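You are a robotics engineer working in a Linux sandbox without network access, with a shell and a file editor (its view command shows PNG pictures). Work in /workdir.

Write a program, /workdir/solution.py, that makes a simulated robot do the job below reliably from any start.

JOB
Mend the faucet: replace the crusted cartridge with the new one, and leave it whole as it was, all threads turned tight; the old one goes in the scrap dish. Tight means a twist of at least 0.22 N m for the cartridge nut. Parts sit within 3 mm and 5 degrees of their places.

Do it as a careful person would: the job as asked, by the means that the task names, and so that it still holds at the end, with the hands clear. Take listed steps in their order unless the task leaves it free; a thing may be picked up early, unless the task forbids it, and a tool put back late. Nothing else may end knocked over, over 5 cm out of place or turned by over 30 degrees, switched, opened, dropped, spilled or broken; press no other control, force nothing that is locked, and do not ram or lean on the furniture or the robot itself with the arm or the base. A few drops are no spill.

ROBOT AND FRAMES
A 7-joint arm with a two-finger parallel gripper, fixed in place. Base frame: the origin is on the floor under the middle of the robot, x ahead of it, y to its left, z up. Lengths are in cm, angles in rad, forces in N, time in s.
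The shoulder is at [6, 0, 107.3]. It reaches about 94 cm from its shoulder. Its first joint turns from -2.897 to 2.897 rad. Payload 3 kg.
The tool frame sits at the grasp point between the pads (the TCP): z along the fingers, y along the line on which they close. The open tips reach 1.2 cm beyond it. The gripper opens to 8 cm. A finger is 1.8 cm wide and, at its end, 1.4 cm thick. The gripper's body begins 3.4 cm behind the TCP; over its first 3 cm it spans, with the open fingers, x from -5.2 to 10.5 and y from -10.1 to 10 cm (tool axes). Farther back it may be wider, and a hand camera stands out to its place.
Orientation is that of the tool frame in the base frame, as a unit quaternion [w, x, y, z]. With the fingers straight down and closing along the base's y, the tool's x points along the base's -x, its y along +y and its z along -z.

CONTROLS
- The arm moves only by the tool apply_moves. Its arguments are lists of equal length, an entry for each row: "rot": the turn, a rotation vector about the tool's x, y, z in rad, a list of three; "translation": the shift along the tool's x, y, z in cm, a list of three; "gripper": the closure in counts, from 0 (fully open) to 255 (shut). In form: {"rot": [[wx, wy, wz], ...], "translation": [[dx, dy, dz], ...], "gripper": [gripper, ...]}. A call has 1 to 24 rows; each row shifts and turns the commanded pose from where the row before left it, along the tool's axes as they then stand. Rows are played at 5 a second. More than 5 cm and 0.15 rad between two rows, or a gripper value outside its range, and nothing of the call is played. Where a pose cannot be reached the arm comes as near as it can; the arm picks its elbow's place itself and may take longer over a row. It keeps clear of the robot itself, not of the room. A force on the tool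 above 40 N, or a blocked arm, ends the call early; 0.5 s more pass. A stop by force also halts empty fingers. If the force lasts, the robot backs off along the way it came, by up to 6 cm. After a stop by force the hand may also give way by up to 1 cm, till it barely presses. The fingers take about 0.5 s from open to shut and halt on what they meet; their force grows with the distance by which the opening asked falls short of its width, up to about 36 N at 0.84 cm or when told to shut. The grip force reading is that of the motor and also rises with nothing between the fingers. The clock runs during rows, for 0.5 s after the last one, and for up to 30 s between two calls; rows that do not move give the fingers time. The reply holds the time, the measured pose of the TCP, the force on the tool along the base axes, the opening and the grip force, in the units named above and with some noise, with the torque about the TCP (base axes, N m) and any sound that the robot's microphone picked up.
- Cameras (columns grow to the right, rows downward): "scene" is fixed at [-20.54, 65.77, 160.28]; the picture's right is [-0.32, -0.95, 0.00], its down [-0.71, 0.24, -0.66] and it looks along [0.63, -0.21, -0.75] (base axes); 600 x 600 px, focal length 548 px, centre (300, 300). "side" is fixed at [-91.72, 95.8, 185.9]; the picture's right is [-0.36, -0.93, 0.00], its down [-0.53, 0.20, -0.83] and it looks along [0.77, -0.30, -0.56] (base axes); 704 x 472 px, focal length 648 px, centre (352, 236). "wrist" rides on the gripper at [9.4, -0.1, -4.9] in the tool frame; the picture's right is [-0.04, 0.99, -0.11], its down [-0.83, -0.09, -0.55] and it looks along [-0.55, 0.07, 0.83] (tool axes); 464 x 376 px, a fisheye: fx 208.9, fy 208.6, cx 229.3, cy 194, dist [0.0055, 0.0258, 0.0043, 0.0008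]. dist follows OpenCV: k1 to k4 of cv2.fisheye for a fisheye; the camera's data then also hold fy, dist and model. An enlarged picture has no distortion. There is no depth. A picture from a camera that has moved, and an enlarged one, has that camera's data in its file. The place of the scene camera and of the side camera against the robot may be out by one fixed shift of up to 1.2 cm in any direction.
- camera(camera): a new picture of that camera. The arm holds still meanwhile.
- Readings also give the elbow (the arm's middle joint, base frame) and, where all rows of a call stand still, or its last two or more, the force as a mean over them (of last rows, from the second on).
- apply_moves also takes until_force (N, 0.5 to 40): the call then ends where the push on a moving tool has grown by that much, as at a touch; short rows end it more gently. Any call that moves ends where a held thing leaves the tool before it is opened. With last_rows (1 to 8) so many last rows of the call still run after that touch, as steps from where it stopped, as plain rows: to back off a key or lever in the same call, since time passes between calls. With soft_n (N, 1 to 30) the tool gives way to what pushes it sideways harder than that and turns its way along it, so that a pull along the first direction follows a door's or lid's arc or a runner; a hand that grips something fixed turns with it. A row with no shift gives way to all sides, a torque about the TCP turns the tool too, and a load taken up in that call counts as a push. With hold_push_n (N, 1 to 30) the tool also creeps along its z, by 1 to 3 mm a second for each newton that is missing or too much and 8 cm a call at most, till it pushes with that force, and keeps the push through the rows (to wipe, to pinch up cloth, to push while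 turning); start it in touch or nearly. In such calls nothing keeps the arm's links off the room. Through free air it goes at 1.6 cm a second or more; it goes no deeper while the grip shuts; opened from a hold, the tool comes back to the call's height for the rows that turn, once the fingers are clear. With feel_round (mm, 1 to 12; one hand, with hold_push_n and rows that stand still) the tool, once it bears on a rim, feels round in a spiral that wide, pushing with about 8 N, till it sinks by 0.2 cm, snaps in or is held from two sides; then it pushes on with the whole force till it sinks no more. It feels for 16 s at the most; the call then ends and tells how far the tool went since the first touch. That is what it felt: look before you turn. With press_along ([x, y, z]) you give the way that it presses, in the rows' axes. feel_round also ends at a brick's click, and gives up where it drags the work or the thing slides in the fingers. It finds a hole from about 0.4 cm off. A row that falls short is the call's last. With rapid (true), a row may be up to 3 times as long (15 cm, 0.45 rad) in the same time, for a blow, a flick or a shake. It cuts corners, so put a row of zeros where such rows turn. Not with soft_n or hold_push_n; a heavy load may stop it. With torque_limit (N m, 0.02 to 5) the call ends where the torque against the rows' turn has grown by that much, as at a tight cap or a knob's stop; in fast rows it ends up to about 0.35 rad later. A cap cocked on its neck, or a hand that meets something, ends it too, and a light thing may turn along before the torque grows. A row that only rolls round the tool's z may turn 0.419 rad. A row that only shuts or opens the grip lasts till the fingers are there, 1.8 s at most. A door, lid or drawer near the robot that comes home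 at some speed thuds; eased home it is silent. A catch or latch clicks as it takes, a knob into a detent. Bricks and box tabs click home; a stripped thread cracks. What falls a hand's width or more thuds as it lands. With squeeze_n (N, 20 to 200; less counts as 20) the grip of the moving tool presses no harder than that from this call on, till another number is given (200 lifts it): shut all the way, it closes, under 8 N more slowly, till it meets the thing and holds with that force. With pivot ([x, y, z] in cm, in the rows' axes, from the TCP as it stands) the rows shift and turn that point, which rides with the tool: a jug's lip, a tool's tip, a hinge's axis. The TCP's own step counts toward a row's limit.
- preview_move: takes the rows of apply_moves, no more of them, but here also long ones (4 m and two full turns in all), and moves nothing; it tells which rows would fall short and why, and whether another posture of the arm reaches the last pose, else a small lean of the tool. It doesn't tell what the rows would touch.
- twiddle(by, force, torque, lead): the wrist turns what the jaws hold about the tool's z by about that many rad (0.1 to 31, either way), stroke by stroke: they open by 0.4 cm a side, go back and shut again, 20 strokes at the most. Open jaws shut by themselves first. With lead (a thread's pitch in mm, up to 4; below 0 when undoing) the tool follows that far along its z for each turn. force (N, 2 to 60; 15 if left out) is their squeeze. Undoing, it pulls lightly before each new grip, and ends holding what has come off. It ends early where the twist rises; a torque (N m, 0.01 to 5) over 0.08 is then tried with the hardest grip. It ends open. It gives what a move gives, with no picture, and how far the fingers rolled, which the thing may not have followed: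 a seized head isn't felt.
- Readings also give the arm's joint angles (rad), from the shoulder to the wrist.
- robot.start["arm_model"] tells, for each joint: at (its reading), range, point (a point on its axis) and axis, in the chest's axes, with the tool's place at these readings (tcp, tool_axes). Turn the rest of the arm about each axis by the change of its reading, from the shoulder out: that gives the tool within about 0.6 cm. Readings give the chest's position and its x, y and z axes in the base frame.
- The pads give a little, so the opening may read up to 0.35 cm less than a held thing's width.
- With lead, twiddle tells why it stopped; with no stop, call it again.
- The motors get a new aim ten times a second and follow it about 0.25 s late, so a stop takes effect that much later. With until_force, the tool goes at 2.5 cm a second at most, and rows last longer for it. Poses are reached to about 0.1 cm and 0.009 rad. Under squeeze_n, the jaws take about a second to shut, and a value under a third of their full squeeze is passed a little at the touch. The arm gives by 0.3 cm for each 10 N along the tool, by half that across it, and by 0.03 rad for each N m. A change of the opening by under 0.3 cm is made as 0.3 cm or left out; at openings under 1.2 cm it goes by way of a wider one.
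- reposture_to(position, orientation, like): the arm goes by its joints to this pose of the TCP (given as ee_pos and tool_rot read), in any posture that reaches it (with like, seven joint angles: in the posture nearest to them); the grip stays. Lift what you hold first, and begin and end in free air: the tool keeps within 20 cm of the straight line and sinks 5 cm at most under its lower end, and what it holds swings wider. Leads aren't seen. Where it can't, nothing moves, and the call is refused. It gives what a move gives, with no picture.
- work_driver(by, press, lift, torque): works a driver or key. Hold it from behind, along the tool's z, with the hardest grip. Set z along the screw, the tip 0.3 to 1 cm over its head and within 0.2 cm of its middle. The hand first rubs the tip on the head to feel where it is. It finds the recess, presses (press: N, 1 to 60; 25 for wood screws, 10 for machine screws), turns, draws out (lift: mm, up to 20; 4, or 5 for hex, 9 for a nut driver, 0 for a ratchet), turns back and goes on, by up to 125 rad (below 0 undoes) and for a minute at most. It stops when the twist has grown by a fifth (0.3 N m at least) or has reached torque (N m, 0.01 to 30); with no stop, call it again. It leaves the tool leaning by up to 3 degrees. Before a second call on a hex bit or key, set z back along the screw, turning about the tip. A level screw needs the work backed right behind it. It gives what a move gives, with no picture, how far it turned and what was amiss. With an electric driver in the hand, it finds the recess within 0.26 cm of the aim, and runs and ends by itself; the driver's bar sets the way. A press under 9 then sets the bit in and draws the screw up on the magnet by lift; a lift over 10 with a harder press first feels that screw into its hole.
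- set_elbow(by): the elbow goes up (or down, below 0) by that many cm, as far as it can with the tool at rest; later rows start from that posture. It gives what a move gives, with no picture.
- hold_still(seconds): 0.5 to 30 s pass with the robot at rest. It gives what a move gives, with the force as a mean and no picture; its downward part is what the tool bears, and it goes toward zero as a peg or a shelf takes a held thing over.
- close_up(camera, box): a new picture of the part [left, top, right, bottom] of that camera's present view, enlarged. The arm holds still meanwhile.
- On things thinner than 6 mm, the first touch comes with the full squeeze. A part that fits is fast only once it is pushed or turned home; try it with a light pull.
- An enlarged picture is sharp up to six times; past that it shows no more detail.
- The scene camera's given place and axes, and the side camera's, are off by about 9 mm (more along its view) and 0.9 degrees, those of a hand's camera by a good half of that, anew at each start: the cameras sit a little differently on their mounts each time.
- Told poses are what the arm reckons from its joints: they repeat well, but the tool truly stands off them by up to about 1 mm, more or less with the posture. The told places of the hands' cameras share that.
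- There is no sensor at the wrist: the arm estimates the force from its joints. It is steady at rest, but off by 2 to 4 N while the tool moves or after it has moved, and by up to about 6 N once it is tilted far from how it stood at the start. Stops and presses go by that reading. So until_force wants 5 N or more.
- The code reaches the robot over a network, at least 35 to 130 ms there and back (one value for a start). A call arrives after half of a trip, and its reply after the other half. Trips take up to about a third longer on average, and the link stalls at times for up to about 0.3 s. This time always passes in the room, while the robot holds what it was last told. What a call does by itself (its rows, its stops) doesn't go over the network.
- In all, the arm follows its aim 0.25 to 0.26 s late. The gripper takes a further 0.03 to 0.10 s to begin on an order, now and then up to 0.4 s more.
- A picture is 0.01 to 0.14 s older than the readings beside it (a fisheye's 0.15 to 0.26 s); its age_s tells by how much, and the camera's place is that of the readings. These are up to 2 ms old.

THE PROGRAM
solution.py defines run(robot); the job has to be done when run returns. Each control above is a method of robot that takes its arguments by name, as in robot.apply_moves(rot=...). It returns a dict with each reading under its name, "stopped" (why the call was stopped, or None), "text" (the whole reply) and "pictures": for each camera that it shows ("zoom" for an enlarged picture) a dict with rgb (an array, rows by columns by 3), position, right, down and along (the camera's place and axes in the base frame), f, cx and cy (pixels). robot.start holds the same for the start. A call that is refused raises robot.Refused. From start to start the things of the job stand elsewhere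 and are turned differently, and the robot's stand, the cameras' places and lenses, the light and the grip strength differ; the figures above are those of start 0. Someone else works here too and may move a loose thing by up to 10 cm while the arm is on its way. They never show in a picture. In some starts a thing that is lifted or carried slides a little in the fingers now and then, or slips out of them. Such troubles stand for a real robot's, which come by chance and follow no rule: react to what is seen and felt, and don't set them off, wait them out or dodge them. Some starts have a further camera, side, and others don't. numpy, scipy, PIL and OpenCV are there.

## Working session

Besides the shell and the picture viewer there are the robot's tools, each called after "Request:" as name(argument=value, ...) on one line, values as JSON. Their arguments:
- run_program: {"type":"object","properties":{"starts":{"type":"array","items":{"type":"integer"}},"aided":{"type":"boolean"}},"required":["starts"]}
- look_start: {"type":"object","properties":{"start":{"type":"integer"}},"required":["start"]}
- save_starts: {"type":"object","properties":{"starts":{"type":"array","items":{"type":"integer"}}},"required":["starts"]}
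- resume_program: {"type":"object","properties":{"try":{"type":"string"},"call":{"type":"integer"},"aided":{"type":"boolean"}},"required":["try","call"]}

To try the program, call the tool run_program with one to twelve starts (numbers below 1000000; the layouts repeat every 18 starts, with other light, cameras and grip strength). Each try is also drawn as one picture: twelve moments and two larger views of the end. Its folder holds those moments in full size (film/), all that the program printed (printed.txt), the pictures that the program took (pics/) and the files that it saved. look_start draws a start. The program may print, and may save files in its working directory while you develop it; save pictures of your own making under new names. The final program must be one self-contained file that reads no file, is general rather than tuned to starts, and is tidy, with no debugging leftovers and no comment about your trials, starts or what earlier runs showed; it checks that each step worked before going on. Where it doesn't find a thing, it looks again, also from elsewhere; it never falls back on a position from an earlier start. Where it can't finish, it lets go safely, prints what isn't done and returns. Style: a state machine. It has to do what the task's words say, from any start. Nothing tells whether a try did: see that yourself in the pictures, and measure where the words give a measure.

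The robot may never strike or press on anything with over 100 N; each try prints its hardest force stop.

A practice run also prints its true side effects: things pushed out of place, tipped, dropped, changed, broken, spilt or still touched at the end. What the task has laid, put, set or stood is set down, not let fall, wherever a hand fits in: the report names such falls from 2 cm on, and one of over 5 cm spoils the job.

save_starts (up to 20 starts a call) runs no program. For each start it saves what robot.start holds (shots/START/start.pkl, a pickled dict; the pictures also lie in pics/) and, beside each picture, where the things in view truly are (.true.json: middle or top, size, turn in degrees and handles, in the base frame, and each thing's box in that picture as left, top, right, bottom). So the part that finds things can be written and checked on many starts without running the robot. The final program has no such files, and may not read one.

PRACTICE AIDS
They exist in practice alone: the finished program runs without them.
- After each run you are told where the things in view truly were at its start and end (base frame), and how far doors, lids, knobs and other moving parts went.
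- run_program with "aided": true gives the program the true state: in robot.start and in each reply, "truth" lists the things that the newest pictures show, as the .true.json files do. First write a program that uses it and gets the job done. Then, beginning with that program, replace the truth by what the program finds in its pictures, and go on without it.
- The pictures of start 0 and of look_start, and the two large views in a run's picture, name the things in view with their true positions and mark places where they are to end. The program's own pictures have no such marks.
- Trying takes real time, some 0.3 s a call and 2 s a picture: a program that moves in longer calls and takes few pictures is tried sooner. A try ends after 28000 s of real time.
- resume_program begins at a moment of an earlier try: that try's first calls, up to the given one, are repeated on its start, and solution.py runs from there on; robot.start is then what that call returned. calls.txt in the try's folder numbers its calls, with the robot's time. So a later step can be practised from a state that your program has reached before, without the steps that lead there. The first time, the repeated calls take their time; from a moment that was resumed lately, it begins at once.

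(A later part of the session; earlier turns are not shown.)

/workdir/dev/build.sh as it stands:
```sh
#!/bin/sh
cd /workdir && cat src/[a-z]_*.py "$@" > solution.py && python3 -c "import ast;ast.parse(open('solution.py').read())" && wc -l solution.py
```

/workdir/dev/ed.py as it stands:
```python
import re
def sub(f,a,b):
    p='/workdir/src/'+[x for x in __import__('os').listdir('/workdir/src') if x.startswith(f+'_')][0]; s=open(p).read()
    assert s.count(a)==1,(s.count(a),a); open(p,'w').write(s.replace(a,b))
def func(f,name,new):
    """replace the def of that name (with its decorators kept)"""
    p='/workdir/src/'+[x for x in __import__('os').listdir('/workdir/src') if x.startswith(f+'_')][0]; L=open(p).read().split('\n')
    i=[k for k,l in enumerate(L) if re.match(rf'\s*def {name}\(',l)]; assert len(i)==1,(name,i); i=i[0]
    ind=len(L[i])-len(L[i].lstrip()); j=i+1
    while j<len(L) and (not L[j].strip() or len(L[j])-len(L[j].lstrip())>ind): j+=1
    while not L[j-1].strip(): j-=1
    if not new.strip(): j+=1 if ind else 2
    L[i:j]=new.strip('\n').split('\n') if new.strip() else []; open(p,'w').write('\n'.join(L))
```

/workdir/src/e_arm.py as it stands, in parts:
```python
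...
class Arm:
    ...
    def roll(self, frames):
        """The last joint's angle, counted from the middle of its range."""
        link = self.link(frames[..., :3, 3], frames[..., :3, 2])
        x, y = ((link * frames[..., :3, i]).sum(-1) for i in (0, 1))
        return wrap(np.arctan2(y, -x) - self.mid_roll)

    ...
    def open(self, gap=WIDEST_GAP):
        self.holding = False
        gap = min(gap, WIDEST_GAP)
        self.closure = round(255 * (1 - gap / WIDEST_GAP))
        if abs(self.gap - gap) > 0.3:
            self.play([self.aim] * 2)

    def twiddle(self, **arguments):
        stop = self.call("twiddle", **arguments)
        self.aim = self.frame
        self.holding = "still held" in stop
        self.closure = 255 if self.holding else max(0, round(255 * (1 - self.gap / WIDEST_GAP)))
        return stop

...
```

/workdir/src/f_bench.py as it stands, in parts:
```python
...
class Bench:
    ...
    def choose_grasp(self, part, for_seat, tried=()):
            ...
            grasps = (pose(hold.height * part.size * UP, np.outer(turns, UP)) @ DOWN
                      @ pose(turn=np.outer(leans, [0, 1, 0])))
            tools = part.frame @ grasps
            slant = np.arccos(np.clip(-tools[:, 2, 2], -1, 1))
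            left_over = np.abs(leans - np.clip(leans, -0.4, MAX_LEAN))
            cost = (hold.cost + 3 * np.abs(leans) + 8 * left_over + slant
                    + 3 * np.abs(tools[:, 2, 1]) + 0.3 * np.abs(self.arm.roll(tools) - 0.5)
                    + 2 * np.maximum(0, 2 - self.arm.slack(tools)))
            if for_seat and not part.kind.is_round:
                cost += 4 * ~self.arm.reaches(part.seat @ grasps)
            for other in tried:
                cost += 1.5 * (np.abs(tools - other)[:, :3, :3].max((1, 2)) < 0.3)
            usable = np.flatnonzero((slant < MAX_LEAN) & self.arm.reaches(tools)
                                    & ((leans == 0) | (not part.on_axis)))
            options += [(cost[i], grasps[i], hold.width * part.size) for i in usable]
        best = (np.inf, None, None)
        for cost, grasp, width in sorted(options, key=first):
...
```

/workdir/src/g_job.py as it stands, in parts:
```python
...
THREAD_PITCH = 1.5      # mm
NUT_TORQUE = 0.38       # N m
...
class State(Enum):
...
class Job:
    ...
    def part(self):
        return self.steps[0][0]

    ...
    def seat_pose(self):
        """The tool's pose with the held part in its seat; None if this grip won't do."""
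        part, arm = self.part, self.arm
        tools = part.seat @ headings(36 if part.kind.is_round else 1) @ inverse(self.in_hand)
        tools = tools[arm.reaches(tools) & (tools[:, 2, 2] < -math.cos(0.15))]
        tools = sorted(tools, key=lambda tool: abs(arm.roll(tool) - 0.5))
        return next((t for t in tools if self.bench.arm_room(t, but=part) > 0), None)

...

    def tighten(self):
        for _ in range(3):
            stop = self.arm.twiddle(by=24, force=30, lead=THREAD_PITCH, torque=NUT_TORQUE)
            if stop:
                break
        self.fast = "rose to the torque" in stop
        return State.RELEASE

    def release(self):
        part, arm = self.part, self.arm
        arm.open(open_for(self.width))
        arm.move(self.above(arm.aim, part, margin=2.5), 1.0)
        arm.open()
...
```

```bash
cd /workdir && sed -n 225,345p runs/032_start9/log.txt | cut -c1-170 | grep -v "^      "; grep -B8 "passed its limit" runs/032_start9/log.txt | cut -c1-190
```

```text
GRIP n=210 new cartridge (24.88,79.27,74.32) y-1.6 t0.1 TRUE (24.90,79.10,74.1) y-1.0 t0
LIFT n=212 new cartridge (24.88,79.27,74.32) y-1.6 t0.1 TRUE (24.90,79.10,74.1) y-1.0 t0
    search<inspect_grip pic40 b=0.83 (24.86,79.31,76.21) y-1.4 t0.1 n=4 0.1s TRUE (24.90,79.10,76.1) y-1.0 t0
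    search<inspect_grip pic40 b=0.85 (24.87,79.33,76.25) y-1.5 t1.1 n=16 0.1s TRUE (24.90,79.10,76.1) y-1.0 t0
PARK n=215 new cartridge (24.86,79.31,76.21) y-1.4 t0.1 TRUE (24.90,79.10,76.1) y-1.0 t0
RELEASE n=223 new cartridge (59.82,32.15,74.25) y-10.3 t0.2 TRUE (59.80,31.90,74.1) y-10.0 t0
    search<confirm pic42 b=0.85 (59.75,32.14,74.25) y-10.3 t0.2 n=4 0.2s TRUE (59.70,31.90,74.1) y-10.0 t0
VERIFY n=228 new cartridge (59.75,32.14,74.25) y-10.3 t0.2 TRUE (59.70,31.90,74.1) y-10.0 t0
APPROACH n=228 new cartridge (59.75,32.14,74.25) y-10.3 t0.2 TRUE (59.70,31.90,74.1) y-10.0 t0
    search<confirm pic43 b=0.89 (59.79,32.09,74.25) y-10.7 t0.2 n=4 0.2s TRUE (59.70,31.90,74.1) y-10.0 t0
    search<confirm pic44 b=0.91 (59.80,32.08,74.25) y-11.2 t0.2 n=4 0.2s TRUE (59.70,31.90,74.1) y-10.0 t0
GRIP n=238 new cartridge (59.80,32.08,74.25) y-11.2 t0.2 TRUE (59.70,31.90,74.1) y-10.0 t0
LIFT n=240 new cartridge (59.80,32.08,74.25) y-11.2 t0.2 TRUE (59.70,32.00,74.1) y-11.0 t0
INSERT n=241 new cartridge (59.80,32.08,74.25) y-11.2 t0.2 TRUE (59.70,32.00,76.1) y-11.0 t0
  !! Dropped('it slipped out of the fingers')
SEEK n=242 new cartridge (59.75,32.06,81.51) y-11.2 t0.2 TRUE (58.70,26.60,73.9) y-11.0 t81
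    search<best pic50 b=0.16 (58.95,28.27,74.31) y-162.4 t0.2 n=2712 1.2s TRUE (58.70,26.70,74.1) y-11.0 t90
    search<best pic50 b=0.78 (59.30,30.00,76.31) y-10.8 t89.5 n=2712 1.0s TRUE (58.70,26.70,74.1) y-11.0 t90
    search<best pic50 b=0.13 (58.60,26.58,80.72) y-115.2 t179.7 n=2712 1.0s TRUE (58.70,26.70,74.1) y-11.0 t90
    search<best pic50 b=0.69 (59.29,30.00,76.34) y169.3 t89.8 n=2712 1.0s TRUE (58.70,26.70,74.1) y-11.0 t90
VERIFY n=271 new cartridge (59.30,30.00,76.35) y-10.8 t89.8 TRUE (58.70,26.70,74.1) y-11.0 t90
APPROACH n=271 new cartridge (59.30,30.00,76.35) y-10.8 t89.8 TRUE (58.70,26.70,74.1) y-11.0 t90
    search<confirm pic51 b=0.77 (59.34,29.82,76.35) y-10.9 t89.8 n=4 0.2s TRUE (58.70,26.70,74.1) y-11.0 t90
    search<confirm pic52 b=0.81 (59.33,29.88,76.35) y-10.8 t89.8 n=4 0.2s TRUE (58.70,26.70,74.1) y-11.0 t90
GRIP n=280 new cartridge (59.33,29.88,76.35) y-10.8 t89.8 TRUE (58.70,26.70,74.1) y-11.0 t90
LIFT n=282 new cartridge (59.33,29.88,76.35) y-10.8 t89.8 TRUE (58.70,26.70,74.1) y-10.0 t90
    search<inspect_grip pic53 b=0.77 (59.28,29.90,78.26) y-10.3 t89.6 n=4 0.1s TRUE (58.70,26.70,76.1) y-10.0 t90
    search<inspect_grip pic53 b=0.84 (59.27,29.90,78.06) y-10.3 t88.7 n=16 0.1s TRUE (58.70,26.70,76.1) y-10.0 t90
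PARK n=285 new cartridge (59.27,29.90,78.06) y-10.3 t88.7 TRUE (58.70,26.70,76.1) y-10.0 t90
RELEASE n=292 new cartridge (59.60,32.27,74.25) y148.2 t0.3 TRUE (59.70,32.40,74.1) y150.0 t1
    search<confirm pic55 b=0.83 (59.58,32.24,74.25) y150.3 t0.3 n=4 0.2s TRUE (59.70,32.40,74.1) y150.0 t0
VERIFY n=297 new cartridge (59.58,32.24,74.25) y150.3 t0.3 TRUE (59.70,32.40,74.1) y150.0 t0
APPROACH n=297 new cartridge (59.58,32.24,74.25) y150.3 t0.3 TRUE (59.70,32.40,74.1) y150.0 t0
    search<confirm pic56 b=0.87 (59.59,32.28,74.25) y151.7 t0.3 n=4 0.2s TRUE (59.70,32.40,74.1) y150.0 t0
    search<confirm pic57 b=0.77 (59.59,32.30,74.25) y152.2 t0.3 n=4 0.2s TRUE (59.70,32.40,74.1) y150.0 t0
GRIP n=309 new cartridge (59.59,32.30,74.25) y152.2 t0.3 TRUE (59.70,32.40,74.1) y150.0 t0
LIFT n=311 new cartridge (59.59,32.30,74.25) y152.2 t0.3 TRUE (59.70,32.40,74.1) y151.0 t0
INSERT n=312 new cartridge (59.59,32.30,74.25) y152.2 t0.3 TRUE (59.70,32.40,76.1) y151.0 t0
    search<inspect_grip pic58 b=0.82 (34.61,62.25,83.34) y-42.0 t0.4 n=4 0.2s TRUE (34.60,62.20,83.2) y-42.0 t0
    search<inspect_grip pic58 b=0.86 (34.61,62.22,83.41) y-43.6 t1.2 n=16 0.1s TRUE (34.60,62.20,83.2) y-42.0 t0
PRESS n=325 new cartridge (34.64,62.24,79.79) y-41.2 t0.0 TRUE (34.60,62.10,79.7) y-39.0 t1
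RELEASE n=326 new cartridge (34.64,62.24,79.79) y-41.2 t0.0 TRUE (34.70,62.20,79.7) y-39.0 t0
      413 apply_m t=785.3 n=1  p=[34.66, 62.35, 89.28] F=[-0.2, -1.1, 0.2] gap=4.12 j7=-1.129 j3=0.372 bias=0.17   
      414 apply_m t=786.2 n=2 {'until_force': 6} p=[34.63, 62.34, 88.49] F=[-0.3, -0.5, 0.1] gap=4.12 j7=-1.126 j3=0.368 bias=0.17   
      415 apply_m t=787.0 n=1  p=[34.64, 62.36, 88.49] F=[0.9, -1.6, 0.2] gap=4.12 j7=-1.126 j3=0.37 bias=0.16   
      416 apply_m t=787.8 n=1  p=[34.73, 62.2, 88.45] F=[1.1, -0.8, 0.5] gap=4.12 j7=-1.127 j3=0.367 bias=0.17   
      417 apply_m t=788.6 n=1  p=[34.65, 62.37, 88.42] F=[1.0, 0.3, 0.2] gap=4.12 j7=-1.133 j3=0.372 bias=0.17   
      418 apply_m t=792.7 n=20 {'until_force': 6} p=[34.59, 62.35, 86.34] F=[0.8, -1.3, 0.9] gap=4.12 j7=-1.131 j3=0.333 bias=0.16   stopped in row 18: the force on the tool changed by as mu
PRESS n=418 lever (34.64,62.24,84.61) y-41.2 t0.0 TRUE (34.71,62.33,84.6) y-41.0 t0
      419 apply_m t=795.7 n=15 {'until_force': 20} p=[34.6, 62.36, 86.34] F=[0.4, -1.8, 2.4] gap=4.12 j7=-1.131 j3=0.335 bias=0.16   stopped in row 12: the force on the tool changed by as mu
      420 apply_m t=799.3 n=20 {'until_force': 29} p=[34.55, 62.36, 86.0] F=[1.8, -0.7, 0.9] gap=4.15 j7=-1.129 j3=0.337 bias=0.16 snap  stopped in row 15: the force on the tool passed its l
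```

```bash
cd /workdir && grep -c "clings" runs/0[2-3]*/printed.txt | grep -v ":0"; sed -n 62,95p runs/032_start4/log.txt | cut -c1-150; echo; sed -n 36,66p runs/032_start3/log.txt | cut -c1-150
```

```text
runs/032_start3/printed.txt:5
runs/032_start4/printed.txt:1
VERIFY n=58 lever (-4.13,57.45,73.28) y-39.7 t0.2 TRUE (-4.18,57.45,73.3) y-40.0 t0
NEXT_STEP n=58 shroud (20.82,52.58,79.55) y-35.3 t0.0 TRUE (20.80,52.50,79.6) y-36.0 t0
APPROACH n=58 shroud (20.82,52.58,79.55) y-35.3 t0.0 TRUE (20.80,52.50,79.6) y-36.0 t0
      59 apply_m t=99.9 n=4  p=[-4.1, 57.43, 89.13] F=[-0.7, 1.1, -0.8] gap=7.96 j7=-0.557 j3=0.354 bias=0.14   
      60 apply_m t=102.3 n=9  p=[20.84, 52.52, 89.16] F=[-2.0, 1.6, -0.7] gap=7.96 j7=-0.321 j3=0.122 bias=0.03   
      61 apply_m t=104.6 n=7 {'until_force': 10} p=[20.84, 52.56, 85.09] F=[-0.2, 0.6, -0.4] gap=7.96 j7=-0.302 j3=0.117 bias=0.05   
    search<confirm pic14 b=0.91 (20.85,52.55,79.56) y-35.3 t0.3 n=4 0.2s TRUE (20.80,52.50,79.6) y-36.0 t0
      64 apply_m t=108.3 n=8 {'until_force': 8} p=[20.87, 52.67, 82.19] F=[-0.4, 0.9, -0.5] gap=7.96 j7=-0.286 j3=0.105 bias=0.07   
      65 apply_m t=109.1 n=1  p=[20.81, 52.46, 82.28] F=[-0.7, 0.6, 0.1] gap=7.96 j7=-0.298 j3=0.113 bias=0.07   
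      66 apply_m t=110.0 n=1  p=[20.84, 52.55, 82.28] F=[-0.5, 1.5, 1.0] gap=7.96 j7=-0.293 j3=0.113 bias=0.06   
GRIP n=66 shroud (20.85,52.55,79.56) y-35.3 t0.3 TRUE (20.80,52.50,79.6) y-36.0 t0
      67 apply_m t=111.4 n=2  p=[20.85, 52.57, 82.19] F=[-0.6, -0.4, 1.4] gap=5.88 j7=-0.293 j3=0.113 bias=0.06   
      68 apply_m t=113.2 n=3 {'squeeze_n': 28} p=[20.79, 52.53, 82.2] F=[-3.3, -0.2, 0.5] gap=5.29 j7=-0.293 j3=0.113 bias=0.07   
LIFT n=68 shroud (20.85,52.55,79.56) y-35.3 t0.3 TRUE (20.80,52.50,79.6) y-36.0 t0
      69 apply_m t=116.0 n=11  p=[20.82, 52.5, 83.88] F=[-1.4, 0.8, -0.1] gap=5.29 j7=-0.291 j3=0.117 bias=0.06 pop  
      70 apply_m t=118.5 n=9  p=[20.84, 52.46, 88.69] F=[-0.9, 0.6, -1.0] gap=5.29 j7=-0.309 j3=0.14 bias=0.05   
    search<inspect_grip pic15 b=0.89 (20.95,52.54,86.05) y-35.4 t0.5 n=4 0.1s TRUE (20.90,52.50,86.1) y-36.0 t0
    search<inspect_grip pic15 b=0.95 (20.95,52.47,86.10) y-35.4 t0.3 n=16 0.1s TRUE (20.90,52.50,86.1) y-36.0 t0
PARK n=72 shroud (20.95,52.47,86.10) y-35.4 t0.3 TRUE (20.90,52.50,86.1) y-36.0 t0
      73 apply_m t=121.1 n=2  p=[20.82, 52.42, 90.74] F=[-1.0, 0.8, -0.7] gap=5.29 j7=-0.316 j3=0.147 bias=0.04   
      74 apply_m t=124.9 n=16  p=[48.22, 37.57, 90.91] F=[-1.1, 1.5, -0.5] gap=5.29 j7=-0.7 j3=-0.087 bias=-0.03   
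      75 apply_m t=128.4 n=12 {'until_force': 10} p=[48.24, 37.6, 83.83] F=[-1.1, 0.7, -0.5] gap=5.29 j7=-0.703 j3=-0.066 bias=-0.04   
      78 apply_m t=132.7 n=10 {'until_force': 8} p=[48.24, 37.59, 77.78] F=[-1.2, 1.1, 0.1] gap=5.29 j7=-0.728 j3=-0.07 bias=-0.06   
      79 apply_m t=136.6 n=20 {'until_force': 6} p=[48.32, 37.61, 75.92] F=[-0.9, 0.6, 0.4] gap=5.29 j7=-0.731 j3=-0.061 bias=-0.07   stopped in row 1
RELEASE n=79 shroud (48.42,37.59,73.28) y-50.4 t0.1 TRUE (48.30,37.60,73.3) y-51.0 t0
      80 apply_m t=137.8 n=2  p=[48.32, 37.62, 75.92] F=[-0.9, 0.9, -0.6] gap=7.81 j7=-0.731 j3=-0.061 bias=-0.07   
      81 apply_m t=139.4 n=5  p=[48.26, 37.61, 80.35] F=[-0.9, 0.2, -1.4] gap=7.81 j7=-0.717 j3=-0.068 bias=-0.05   
    search<confirm pic17 b=0.05 (48.91,37.11,73.28) y-50.4 t0.1 n=4 0.2s TRUE (49.50,37.40,77.7) y-51.0 t1
    search<on_a_finger pic18 b=0.96 (49.55,37.42,77.76) y-48.6 t1.1 n=16 0.2s TRUE (49.50,37.40,77.7) y-51.0 t1
      86 apply_m t=143.7 n=2  p=[48.27, 37.62, 80.4] F=[-1.3, 0.7, -0.5] gap=5.99 j7=-0.717 j3=-0.068 bias=-0.05   
      87 apply_m t=145.1 n=3 {'squeeze_n': 28} p=[48.27, 37.62, 80.38] F=[-1.4, 0.6, -0.1] gap=5.29 j7=-0.717 j3=-0.068 bias=-0.05   
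  !! Trouble('it clings to a finger')
LIFT n=87 shroud (48.42,37.59,73.28) y-50.4 t0.1 TRUE (48.30,37.60,77.8) y-51.0 t1
      88 apply_m t=146.3 n=3  p=[48.28, 37.62, 81.97] F=[-1.0, 0.0, -0.4] gap=5.29 j7=-0.712 j3=-0.07 bias=-0.05   

  leaflet (61.04,85.38,74.12) y-55.8 t0.0 TRUE (60.50,86.70,74.4) y-56.0 t0 
  dish (46.54,47.73,74.12) y155.1 t0.0 new (17.70,78.57,74.12) y0.0 t0.0 TRUE (18.20,78.40,74.4) y-160.0 t0
NEXT_STEP n=36 lever (30.35,71.52,84.06) y-40.8 t0.0 TRUE (30.36,71.50,84.3) y-41.0 t0
APPROACH n=36 lever (30.35,71.52,84.06) y-40.8 t0.0 TRUE (30.36,71.50,84.3) y-41.0 t0
      37 set_elb t=61.6 n=0 {'by': 20} p=[30.58, 71.63, 89.73] F=[0.7, 0.5, -1.6] gap=7.99 j7=-2.967 j3=0.291 bias=0.11   
      38 apply_m t=65.3 n=15  p=[30.27, 71.63, 89.78] F=[1.5, 0.3, 0.4] gap=7.99 j7=-1.204 j3=-0.049 bias=-0.02   
      39 apply_m t=66.3 n=2 {'until_force': 10} p=[30.43, 71.49, 88.91] F=[2.0, -0.1, 0.9] gap=7.99 j7=-1.203 j3=-0.052 bias=-0.02   
    search<confirm pic10 b=0.87 (30.35,71.53,84.04) y-41.2 t0.3 n=4 0.2s TRUE (30.36,71.50,84.3) y-41.0 t0
      42 apply_m t=68.7 n=2  p=[30.42, 71.49, 88.9] F=[1.9, 0.1, 0.9] gap=6.4 j7=-1.203 j3=-0.052 bias=-0.02   
      43 apply_m t=71.1 n=9 {'until_force': 8} p=[30.31, 71.51, 85.52] F=[2.0, 0.4, 2.4] gap=6.4 j7=-1.199 j3=-0.044 bias=-0.02   
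      44 apply_m t=71.9 n=1  p=[30.35, 71.61, 85.6] F=[1.5, 1.0, 1.2] gap=6.4 j7=-1.196 j3=-0.04 bias=-0.02   
      45 apply_m t=72.7 n=1  p=[30.33, 71.49, 85.61] F=[0.9, 1.1, 2.0] gap=6.4 j7=-1.19 j3=-0.045 bias=-0.02   
GRIP n=45 lever (30.35,71.53,84.04) y-41.2 t0.3 TRUE (30.36,71.50,84.3) y-41.0 t0
      46 apply_m t=73.9 n=2  p=[30.33, 71.48, 85.61] F=[0.6, 0.5, 0.0] gap=4.39 j7=-1.199 j3=-0.044 bias=-0.02   
      47 apply_m t=75.3 n=3 {'squeeze_n': 28} p=[30.34, 71.49, 85.6] F=[0.3, 0.4, 0.5] gap=3.96 j7=-1.199 j3=-0.044 bias=-0.02   
LIFT n=47 lever (30.35,71.53,84.04) y-41.2 t0.3 TRUE (30.36,71.50,84.3) y-41.0 t0
      48 apply_m t=78.1 n=11  p=[30.31, 71.49, 87.27] F=[1.1, -0.6, 0.0] gap=3.96 j7=-1.197 j3=-0.042 bias=-0.02 pop  
      49 apply_m t=79.3 n=3  p=[30.31, 71.49, 88.54] F=[0.2, 2.0, -1.1] gap=3.96 j7=-1.196 j3=-0.038 bias=-0.01   
    search<inspect_grip pic11 b=0.69 (30.34,71.48,86.98) y-41.0 t0.3 n=4 0.1s TRUE (30.36,71.50,87.2) y-41.0 t0
    search<inspect_grip pic11 b=0.73 (30.32,71.49,86.92) y-41.1 t0.8 n=16 0.1s TRUE (30.36,71.50,87.2) y-41.0 t0
PARK n=51 lever (30.32,71.49,86.92) y-41.1 t0.8 TRUE (30.36,71.50,87.2) y-41.0 t0
      52 apply_m t=82.5 n=2  p=[30.28, 71.5, 90.49] F=[2.1, 0.3, -0.7] gap=3.96 j7=-1.194 j3=-0.037 bias=-0.01   
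      53 apply_m t=84.9 n=9  p=[28.0, 53.95, 90.53] F=[1.2, 0.0, -0.7] gap=3.96 j7=-2.279 j3=0.155 bias=0.04   
      54 apply_m t=88.2 n=12 {'until_force': 10} p=[27.87, 54.07, 83.76] F=[0.1, -0.6, 0.3] gap=3.96 j7=-2.267 j3=0.115 bias=0.05   
      57 apply_m t=92.4 n=10 {'until_force': 8} p=[27.86, 54.14, 77.72] F=[0.8, -0.2, 0.0] gap=3.96 j7=-2.243 j3=0.108 bias=0.07   
      58 apply_m t=96.2 n=20 {'until_force': 6} p=[27.81, 54.2, 75.8] F=[0.3, -0.8, 2.0] gap=3.96 j7=-2.251 j3=0.087 bias=0.06   stopped in row 16: th
RELEASE n=58 lever (27.80,54.21,74.12) y19.9 t0.3 TRUE (27.81,54.30,74.4) y20.0 t1
      59 apply_m t=97.3 n=2  p=[27.81, 54.2, 75.77] F=[0.8, -1.1, 1.0] gap=6.34 j7=-2.251 j3=0.086 bias=0.06   
      60 apply_m t=98.9 n=5  p=[27.79, 54.15, 80.43] F=[0.4, 0.4, -0.4] gap=6.34 j7=-2.253 j3=0.112 bias=0.06   
      61 apply_m t=100.1 n=2  p=[27.83, 54.15, 80.51] F=[1.0, 1.4, -0.9] gap=7.95 j7=-2.264 j3=0.12 bias=0.06   
    search<confirm pic13 b=0.07 (28.03,55.00,74.12) y18.9 t0.3 n=4 0.2s TRUE (27.11,56.10,79.1) y20.0 t1
```

```bash
cd /workdir && python3 - <<'E'
exec(open('/workdir/dev/ed.py').read())
func('g','tighten','''
    def tighten(self):
        """Run the nut down its thread. One that binds within the first turn is cocked."""
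        turned = 0.0
        for _ in range(3):
            stop = self.arm.twiddle(by=24, force=30, lead=THREAD_PITCH, torque=NUT_TORQUE)
            turned += self.arm.reading.get("fingers rolled") or 0.0
            if stop:
                break
        self.fast = "rose to the torque" in stop and turned > 2 * math.pi
        return State.RELEASE
''')
sub('g','''        tools = sorted(tools, key=lambda tool: abs(arm.roll(tool) - 0.5))
''','''        if part is self.bench.nut:
            tools = sorted(tools, key=lambda tool: abs(arm.roll(tool) - 0.5))
''')
sub('f','if for_seat and not part.kind.is_round:','if for_seat and part is not self.nut:')
E
dev/build.sh dev/tail.py; grep -h -o "fingers rolled[^,]*" -r runs/032_start9/calls.txt | head -2
```

```text
1752 solution.py
```

Request:
run_program(starts=[100,101,102,103,104,105,106,107,108,109,110,111])

```text
start 100: the program ran to its end; ended at 563 s after 264 calls; force stops 0; side effects: none; picture: runs/036_start100/film.png
truly, at the start (base frame, cm): new cartridge middle [34.4, 43.1, 76.3], turned -30.0 degrees; faucet shroud middle [38.5, 50.8, 81.0], turned -49.0 degrees; faucet lever middle [40.7, 48.2, 84.2], turned -49.0 degrees; faucet scrap top [55.0, 17.7, 73.5], turned -30.0 degrees; scrap dish middle [55.0, 17.7, 74.6], turned -30.0 degrees
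truly, at the end (base frame, cm): new cartridge middle [38.4, 50.7, 81.6], turned -49.0 degrees; faucet shroud middle [38.5, 50.8, 81.0], turned -53.0 degrees; faucet lever middle [40.7, 48.2, 84.2], turned -49.0 degrees; crusted cartridge middle [54.8, 17.7, 76.7], turned -30.0 degrees; faucet scrap top [55.0, 17.7, 73.5], turned -30.0 degrees; leaflet middle [63.9, 73.8, 86.3], turned -54.0 degrees
The faucet is mended.
calls 264 pics 44 real 378

start 101: the program ran to its end; ended at 631 s after 303 calls; force stops 1, the hardest at 40 N; side effects: none; picture: runs/036_start101/film.png
truly, at the start (base frame, cm): new cartridge middle [44.5, 75.4, 78.0], turned 2.0 degrees; faucet shroud middle [61.6, 36.8, 82.7], turned -76.0 degrees; faucet lever middle [62.4, 33.4, 85.9], turned -76.0 degrees; faucet scrap top [57.8, 6.1, 75.3], turned -57.0 degrees
truly, at the end (base frame, cm): new cartridge middle [61.5, 36.7, 83.2], turned -75.0 degrees; faucet shroud middle [61.6, 36.8, 82.7], turned -76.0 degrees; faucet lever middle [62.5, 33.5, 85.9], turned -75.0 degrees; crusted cartridge middle [58.0, 6.3, 78.4], turned -30.0 degrees; faucet scrap top [57.8, 6.1, 75.3], turned -57.0 degrees; leaflet middle [98.0, 39.6, 87.4], turned -72.0 degrees; scrap dish middle [57.8, 6.1, 76.4], turned -57.0 degrees
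The faucet is mended.
calls 303 pics 49 real 412

start 102: the program ran to its end; ended at 607 s after 270 calls; force stops 0; side effects: none; picture: runs/036_start102/film.png
truly, at the start (base frame, cm): new cartridge middle [9.1, 58.3, 78.1], turned 6.0 degrees; faucet shroud middle [34.1, 54.3, 82.9], turned -45.0 degrees; faucet lever middle [36.6, 51.8, 86.2], turned -45.0 degrees; faucet scrap top [57.3, 32.4, 75.2], turned -59.0 degrees
truly, at the end (base frame, cm): new cartridge middle [34.0, 54.2, 83.4], turned -39.0 degrees; faucet shroud middle [34.1, 54.3, 82.9], turned -44.0 degrees; faucet lever middle [36.7, 51.9, 86.2], turned -44.0 degrees; crusted cartridge middle [57.3, 32.4, 78.5], turned -10.0 degrees; faucet scrap top [57.3, 32.4, 75.2], turned -59.0 degrees; leaflet middle [47.9, 73.8, 88.4], turned -58.0 degrees; scrap dish middle [57.3, 32.4, 76.3], turned -59.0 degrees
The faucet is mended.
calls 270 pics 44 real 383

start 103: the program ran to its end; ended at 641 s after 271 calls; force stops 0; side effects: none; picture: runs/036_start103/film.png
truly, at the start (base frame, cm): new cartridge middle [4.2, 51.7, 77.0], turned 100.0 degrees; faucet shroud middle [16.6, 59.7, 81.9], turned -32.0 degrees; faucet lever middle [19.6, 57.8, 85.2], turned -32.0 degrees; faucet scrap top [26.9, 39.5, 74.2], turned -46.0 degrees; scrap dish middle [26.9, 39.5, 75.2], turned -46.0 degrees; leaflet middle [34.8, 71.9, 87.4], turned -26.0 degrees
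truly, at the end (base frame, cm): new cartridge middle [16.5, 59.6, 82.4], turned -31.0 degrees; faucet shroud middle [16.6, 59.7, 81.9], turned -33.0 degrees; faucet lever middle [19.6, 57.8, 85.2], turned -32.0 degrees; crusted cartridge middle [26.8, 39.5, 77.4], turned 10.0 degrees; faucet scrap top [26.9, 39.5, 74.2], turned -46.0 degrees; leaflet middle [34.8, 71.9, 87.4], turned -26.0 degrees; scrap dish middle [26.9, 39.5, 75.2], turned -46.0 degrees
The faucet is mended.
calls 271 pics 44 real 412

start 104: the program ran to its end; ended at 770 s after 403 calls; force stops 0; side effects: none; picture: runs/036_start104/film.png
truly, at the start (base frame, cm): new cartridge middle [59.1, 72.5, 77.4], turned -70.0 degrees; faucet shroud middle [58.1, 33.6, 82.2], turned -82.0 degrees; faucet lever middle [58.6, 30.0, 85.6], turned -82.0 degrees; faucet scrap top [57.1, 7.2, 74.4], turned -106.0 degrees
truly, at the end (base frame, cm): new cartridge middle [61.5, 68.0, 75.9], turned -96.0 degrees; cartridge nut middle [73.1, 3.6, 75.2], turned 85.0 degrees; faucet shroud middle [73.0, 18.6, 75.8], turned -91.0 degrees; faucet lever middle [45.0, 45.0, 75.4], turned -100.0 degrees; crusted cartridge middle [57.2, 7.2, 77.7], turned -30.0 degrees; faucet scrap top [57.1, 7.2, 74.4], turned -106.0 degrees; leaflet middle [85.5, 45.3, 87.6], turned -69.0 degrees
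park (new cartridge): it slipped out of the fingers
approach (new cartridge): there is no room to grasp it
approach (new cartridge): there is no room to grasp it
approach (new cartridge): there is no room to grasp it
approach (new cartridge): there is no room to grasp it
approach (new cartridge): there is no room to grasp it
approach (new cartridge): there is no room to grasp it
approach (new cartridge): there is no room to grasp it
approach (new cartridge): there is no room to grasp it
Not done: the new cartridge is not fitted.
Not done: the cartridge nut is not fitted.
Not done: the shroud is not fitted.
Not done: the lever is not fitted.
calls 403 pics 79 real 503

start 105: the program ran to its end; ended at 724 s after 345 calls; force stops 0; side effects: none; picture: runs/036_start105/film.png
truly, at the start (base frame, cm): new cartridge middle [13.6, 77.6, 76.4], turned -156.0 degrees; faucet shroud middle [26.0, 63.5, 81.1], turned -30.0 degrees; faucet lever middle [29.0, 61.8, 84.3], turned -30.0 degrees; faucet scrap top [56.7, 38.5, 73.6], turned -66.0 degrees; scrap dish middle [56.7, 38.5, 74.6], turned -66.0 degrees
truly, at the end (base frame, cm): new cartridge middle [26.0, 63.4, 81.6], turned -30.0 degrees; faucet shroud middle [26.0, 63.5, 81.1], turned -27.0 degrees; faucet lever middle [29.0, 61.8, 84.3], turned -30.0 degrees; crusted cartridge middle [56.6, 38.6, 76.8], turned -10.0 degrees; faucet scrap top [56.7, 38.5, 73.6], turned -66.0 degrees; leaflet middle [44.2, 86.5, 86.8], turned -12.0 degrees
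release (shroud): it clings to a finger
release (shroud): it clings to a finger
The faucet is mended.
calls 345 pics 54 real 492

start 106: the program ran to its end; ended at 897 s after 452 calls; force stops 0; side effects: none; picture: runs/036_start106/film.png
truly, at the start (base frame, cm): new cartridge middle [31.4, 75.4, 76.9], turned -117.0 degrees; faucet shroud middle [34.6, 46.2, 81.9], turned -48.0 degrees; faucet lever middle [37.1, 43.5, 85.4], turned -48.0 degrees; faucet scrap top [62.2, 20.0, 73.9], turned -68.0 degrees; scrap dish middle [62.2, 20.0, 74.9], turned -68.0 degrees
truly, at the end (base frame, cm): new cartridge middle [34.5, 46.1, 82.5], turned -49.0 degrees; faucet shroud middle [34.6, 46.2, 81.9], turned 18.0 degrees; faucet lever middle [37.0, 43.4, 85.4], turned -49.0 degrees; faucet scrap top [62.2, 20.0, 73.9], turned -68.0 degrees; leaflet middle [64.6, 53.9, 86.7], turned -68.0 degrees
insert (shroud): it slipped out of the fingers
The faucet is mended.
calls 452 pics 77 real 540

start 107: the program ran to its end; ended at 632 s after 276 calls; force stops 0; side effects: none; picture: runs/036_start107/film.png
truly, at the start (base frame, cm): new cartridge middle [10.7, 56.3, 76.7], turned 69.0 degrees; faucet shroud middle [26.0, 54.0, 81.5], turned -44.0 degrees; faucet lever middle [28.5, 51.6, 84.8], turned -44.0 degrees; faucet scrap top [39.0, 24.3, 73.8], turned -69.0 degrees
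truly, at the end (base frame, cm): new cartridge middle [25.9, 53.9, 82.1], turned -42.0 degrees; faucet shroud middle [26.0, 54.0, 81.5], turned -44.0 degrees; faucet lever middle [28.6, 51.6, 84.8], turned -43.0 degrees; crusted cartridge middle [38.9, 24.1, 77.1], turned -10.0 degrees; faucet scrap top [39.0, 24.3, 73.8], turned -69.0 degrees; leaflet middle [43.3, 67.2, 86.2], turned -31.0 degrees; scrap dish middle [39.0, 24.3, 74.9], turned -69.0 degrees
The faucet is mended.
calls 276 pics 44 real 409

start 108: the program ran to its end; ended at 574 s after 270 calls; force stops 0; side effects: none; picture: runs/036_start108/film.png
truly, at the start (base frame, cm): new cartridge middle [33.4, 69.1, 77.1], turned -175.0 degrees; faucet shroud middle [36.0, 55.2, 81.9], turned -43.0 degrees; faucet lever middle [38.6, 52.8, 85.2], turned -43.0 degrees; faucet scrap top [41.8, 30.5, 74.2], turned -30.0 degrees; scrap dish middle [41.8, 30.5, 75.2], turned -30.0 degrees
truly, at the end (base frame, cm): new cartridge middle [35.9, 55.1, 82.4], turned -45.0 degrees; faucet shroud middle [36.0, 55.2, 81.9], turned -42.0 degrees; faucet lever middle [38.6, 52.8, 85.2], turned -42.0 degrees; crusted cartridge middle [41.8, 30.8, 77.5], turned -9.0 degrees; faucet scrap top [41.8, 30.5, 74.2], turned -30.0 degrees; leaflet middle [43.9, 81.0, 87.2], turned -47.0 degrees; scrap dish middle [41.8, 30.5, 75.2], turned -30.0 degrees
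The faucet is mended.
calls 270 pics 44 real 404

start 109: the program ran to its end; ended at 681 s after 332 calls; force stops 0; side effects: none; picture: runs/036_start109/film.png
truly, at the start (base frame, cm): new cartridge middle [45.3, 21.9, 77.1], turned -180.0 degrees; faucet shroud middle [57.5, 9.1, 82.0], turned -97.0 degrees; faucet lever middle [57.0, 5.5, 85.4], turned -97.0 degrees; faucet scrap top [45.3, -12.7, 74.1], turned -76.0 degrees; scrap dish middle [45.3, -12.7, 75.1], turned -76.0 degrees
truly, at the end (base frame, cm): new cartridge middle [57.4, 9.2, 82.6], turned -99.0 degrees; faucet shroud middle [57.5, 9.1, 82.0], turned -98.0 degrees; faucet lever middle [57.1, 5.5, 85.4], turned -97.0 degrees; crusted cartridge middle [45.4, -12.5, 77.5], turned -70.0 degrees; faucet scrap top [45.3, -12.7, 74.1], turned -76.0 degrees; leaflet middle [80.6, 8.5, 86.8], turned -100.0 degrees; scrap dish middle [45.3, -12.7, 75.1], turned -76.0 degrees
release (shroud): it clings to a finger
release (shroud): it clings to a finger
lift (shroud): it slipped out of the fingers
The faucet is mended.
calls 332 pics 55 real 441

start 110: the program ran to its end; ended at 645 s after 302 calls; force stops 0; side effects: none; picture: runs/036_start110/film.png
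truly, at the start (base frame, cm): new cartridge middle [17.5, 71.1, 77.7], turned 33.0 degrees; faucet shroud middle [48.3, 56.5, 82.5], turned -47.0 degrees; faucet lever middle [50.7, 53.9, 85.7], turned -47.0 degrees; faucet scrap top [71.0, 30.5, 74.8], turned -8.0 degrees
truly, at the end (base frame, cm): new cartridge middle [48.2, 56.4, 83.0], turned -46.0 degrees; faucet shroud middle [48.3, 56.5, 82.5], turned -50.0 degrees; faucet lever middle [50.8, 53.9, 85.7], turned -46.0 degrees; crusted cartridge middle [71.1, 30.5, 78.0], turned -10.0 degrees; faucet scrap top [71.0, 30.5, 74.8], turned -8.0 degrees; leaflet middle [59.5, 74.2, 86.7], turned -55.0 degrees
approach (cartridge nut): it is not where it was
The faucet is mended.
calls 302 pics 51 real 415

start 111: the program ran to its end; ended at 831 s after 369 calls; force stops 1, the hardest at 40 N; side effects: none; picture: runs/036_start111/film.png
truly, at the start (base frame, cm): new cartridge middle [18.2, 78.4, 77.6], turned -160.0 degrees; faucet shroud middle [30.4, 71.5, 82.4], turned -41.0 degrees; faucet lever middle [33.0, 69.2, 85.6], turned -41.0 degrees; faucet scrap top [46.6, 47.6, 74.8], turned -25.0 degrees
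truly, at the end (base frame, cm): new cartridge middle [30.2, 71.5, 82.9], turned -44.0 degrees; faucet shroud middle [30.4, 71.5, 82.4], turned -41.0 degrees; faucet lever middle [33.0, 69.2, 85.6], turned -41.0 degrees; crusted cartridge middle [46.6, 47.7, 78.0], turned 10.0 degrees; faucet scrap top [46.6, 47.6, 74.8], turned -25.0 degrees; leaflet middle [60.5, 86.7, 88.2], turned -56.0 degrees; scrap dish middle [46.6, 47.6, 75.8], turned -25.0 degrees
release (shroud): it clings to a finger
release (shroud): it clings to a finger
unscrew (cartridge nut): it doesn't come off its thread
The faucet is mended.
calls 369 pics 58 real 539
```

```bash
cd /workdir; awk '/^GRIP.*new cartridge/{f=1} /^NEXT_STEP.*nut/{if(f)exit} f' runs/036_start102/log.txt | cut -c1-200; grep MEASURED runs/036_start102/log.txt; for d in runs/036_*; do echo $d $(grep MEASURED $d/log.txt | cut -c1-60) $(grep -B1 "^VERIFY.*new cart" $d/log.txt | tail -2 | head -1 | cut -c1-90); done
```

```text
GRIP n=158 new cartridge (9.07,58.44,74.89) y5.6 t0.1 
      159 apply_m t=335.5 n=2  p=[9.03, 58.49, 80.8] F=[0.7, -0.7, 0.2] gap=1.34 j7=-0.171 j3=-0.014 bias=-0.02   
      160 apply_m t=337.2 n=3 {'squeeze_n': 28} p=[9.03, 58.49, 80.79] F=[0.7, -0.8, 0.2] gap=0.8 j7=-0.171 j3=-0.014 bias=-0.02   
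LIFT n=160 new cartridge (9.07,58.44,74.89) y5.6 t0.1 
      161 apply_m t=338.7 n=4  p=[9.06, 58.44, 82.78] F=[0.1, -1.7, 0.3] gap=0.8 j7=-0.185 j3=-0.038 bias=-0.03   
INSERT n=161 new cartridge (9.07,58.44,74.89) y5.6 t0.1 
      162 apply_m t=340.6 n=6  p=[9.1, 58.51, 91.5] F=[0.2, 0.1, 0.1] gap=0.8 j7=-0.169 j3=-0.03 bias=-0.01   
      163 apply_m t=343.8 n=13  p=[34.19, 54.43, 91.37] F=[-0.4, 0.4, 0.2] gap=0.8 j7=0.195 j3=-0.264 bias=-0.10   
      164 apply_m t=344.6 n=1  p=[34.04, 54.44, 91.58] F=[0.1, 0.1, -0.5] gap=0.8 j7=0.206 j3=-0.267 bias=-0.10   
      165 apply_m t=346.1 n=4 {'until_force': 10} p=[34.14, 54.34, 89.48] F=[0.6, -1.4, 0.3] gap=0.8 j7=0.199 j3=-0.255 bias=-0.11   
    search<inspect_grip pic31 b=0.76 (34.12,54.35,83.57) y-45.0 t0.3 n=4 0.1s 
    search<inspect_grip pic31 b=0.77 (34.14,54.38,83.59) y-45.0 t1.0 n=16 0.1s 
      168 apply_m t=348.6 n=2 {'until_force': 6} p=[34.16, 54.33, 88.91] F=[-0.4, -0.5, -0.9] gap=0.8 j7=0.194 j3=-0.253 bias=-0.10   
      169 apply_m t=349.5 n=1  p=[34.16, 54.32, 88.91] F=[0.0, -0.2, 0.0] gap=0.8 j7=0.188 j3=-0.246 bias=-0.11   
      170 apply_m t=350.3 n=1  p=[34.15, 54.31, 88.77] F=[0.1, -0.7, -0.2] gap=0.8 j7=0.19 j3=-0.25 bias=-0.11   
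      171 apply_m t=351.1 n=1  p=[34.12, 54.3, 88.91] F=[0.4, -0.2, 0.3] gap=0.8 j7=0.195 j3=-0.251 bias=-0.11   
      172 apply_m t=355.3 n=23 {'until_force': 6} p=[34.11, 54.31, 86.85] F=[0.5, -1.3, 0.5] gap=0.8 j7=0.173 j3=-0.269 bias=-0.13   stopped in row 18: the force on the tool changed by as much as was 
      173 apply_m t=368.1 n=4 {'hold_push_n': 12, 'feel_round': 4} p=[34.14, 54.3, 86.13] F=[1.1, 0.1, 3.0] gap=0.8 j7=0.182 j3=-0.251 bias=-0.12   stopped in row 4: it sank and bears again, or is hel
PRESS n=173 new cartridge (34.11,54.30,80.21) y-44.8 t0.0 
      174 apply_m t=371.7 n=19 {'until_force': 27} p=[34.19, 54.38, 86.12] F=[1.2, -0.3, 3.0] gap=0.8 j7=0.182 j3=-0.246 bias=-0.12   stopped in row 15: the force on the tool changed by as much as was
RELEASE n=174 new cartridge (34.11,54.30,80.21) y-44.8 t0.0 
      175 apply_m t=372.9 n=2  p=[34.16, 54.36, 86.07] F=[1.2, 0.1, 1.4] gap=3.3 j7=0.182 j3=-0.244 bias=-0.12   
      176 apply_m t=374.5 n=5  p=[34.17, 54.34, 90.33] F=[0.0, -1.5, 1.0] gap=3.3 j7=0.204 j3=-0.257 bias=-0.10   
      177 apply_m t=376.4 n=2  p=[34.17, 54.34, 90.36] F=[-0.2, -1.6, 1.2] gap=8.0 j7=0.204 j3=-0.257 bias=-0.10   
    search<confirm pic32 b=0.80 (34.14,54.31,80.32) y-44.2 t0.4 n=4 0.2s 
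VERIFY n=179 new cartridge (34.14,54.31,80.32) y-44.2 t0.4 
  MEASURED (34.11,54.30,74.83) y-44.8 t0.0 size 0.959 lever 11.13 [ 0.54 -0.48  0.49]  None None None 
runs/036_start100 MEASURED (38.49,50.75,73.05) y-49.2 t0.0 size 0.941 lever search<confirm pic32 b=0.93 (38.50,50.75,78.40) y-48.8 t0.8 n=4 0.2s
runs/036_start101 MEASURED (61.61,36.80,74.88) y-75.4 t0.0 size 0.931 lever search<confirm pic37 b=0.80 (61.60,36.76,80.16) y-75.2 t0.5 n=4 0.5s
runs/036_start102 MEASURED (34.11,54.30,74.83) y-44.8 t0.0 size 0.959 lever search<confirm pic32 b=0.80 (34.14,54.31,80.32) y-44.2 t0.4 n=4 0.2s
runs/036_start103 MEASURED (16.52,59.68,73.79) y-31.9 t0.0 size 0.963 lever search<confirm pic32 b=0.90 (16.50,59.63,79.35) y-31.0 t1.4 n=4 0.2s
runs/036_start104 MEASURED (58.18,33.63,74.08) y-81.7 t0.0 size 0.972 lever search<best pic79 b=0.79 (58.28,68.56,75.82) y-96.1 t89.2 n=15000 1.9s
runs/036_start105 MEASURED (25.94,63.64,73.09) y-30.0 t0.0 size 0.931 lever search<confirm pic42 b=0.95 (25.92,63.67,78.43) y-29.3 t1.4 n=4 0.2s
runs/036_start106 MEASURED (34.56,46.19,73.43) y-47.3 t0.0 size 1.003 lever search<confirm pic32 b=0.85 (34.60,46.21,79.06) y-49.3 t0.6 n=4 0.2s
runs/036_start107 MEASURED (25.95,53.98,73.41) y-43.4 t0.0 size 0.959 lever search<confirm pic32 b=0.87 (25.94,53.97,78.92) y-42.2 t1.2 n=4 0.5s
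runs/036_start108 MEASURED (35.98,55.12,73.82) y-42.5 t0.0 size 0.955 lever search<confirm pic32 b=0.84 (36.07,55.14,79.26) y-44.8 t0.5 n=4 0.5s
runs/036_start109 MEASURED (57.50,9.15,73.68) y-96.9 t0.0 size 0.987 lever 1 search<confirm pic43 b=0.94 (57.55,9.17,79.30) y-96.1 t0.6 n=4 0.4s
runs/036_start110 MEASURED (48.33,56.56,74.47) y-46.5 t0.0 size 0.954 lever search<confirm pic32 b=0.87 (48.36,56.55,79.90) y-46.2 t0.5 n=4 0.2s
runs/036_start111 MEASURED (30.35,71.70,74.46) y-40.9 t0.0 size 0.949 lever search<confirm pic46 b=0.91 (30.35,71.69,79.82) y-41.4 t0.2 n=4 0.2s
```

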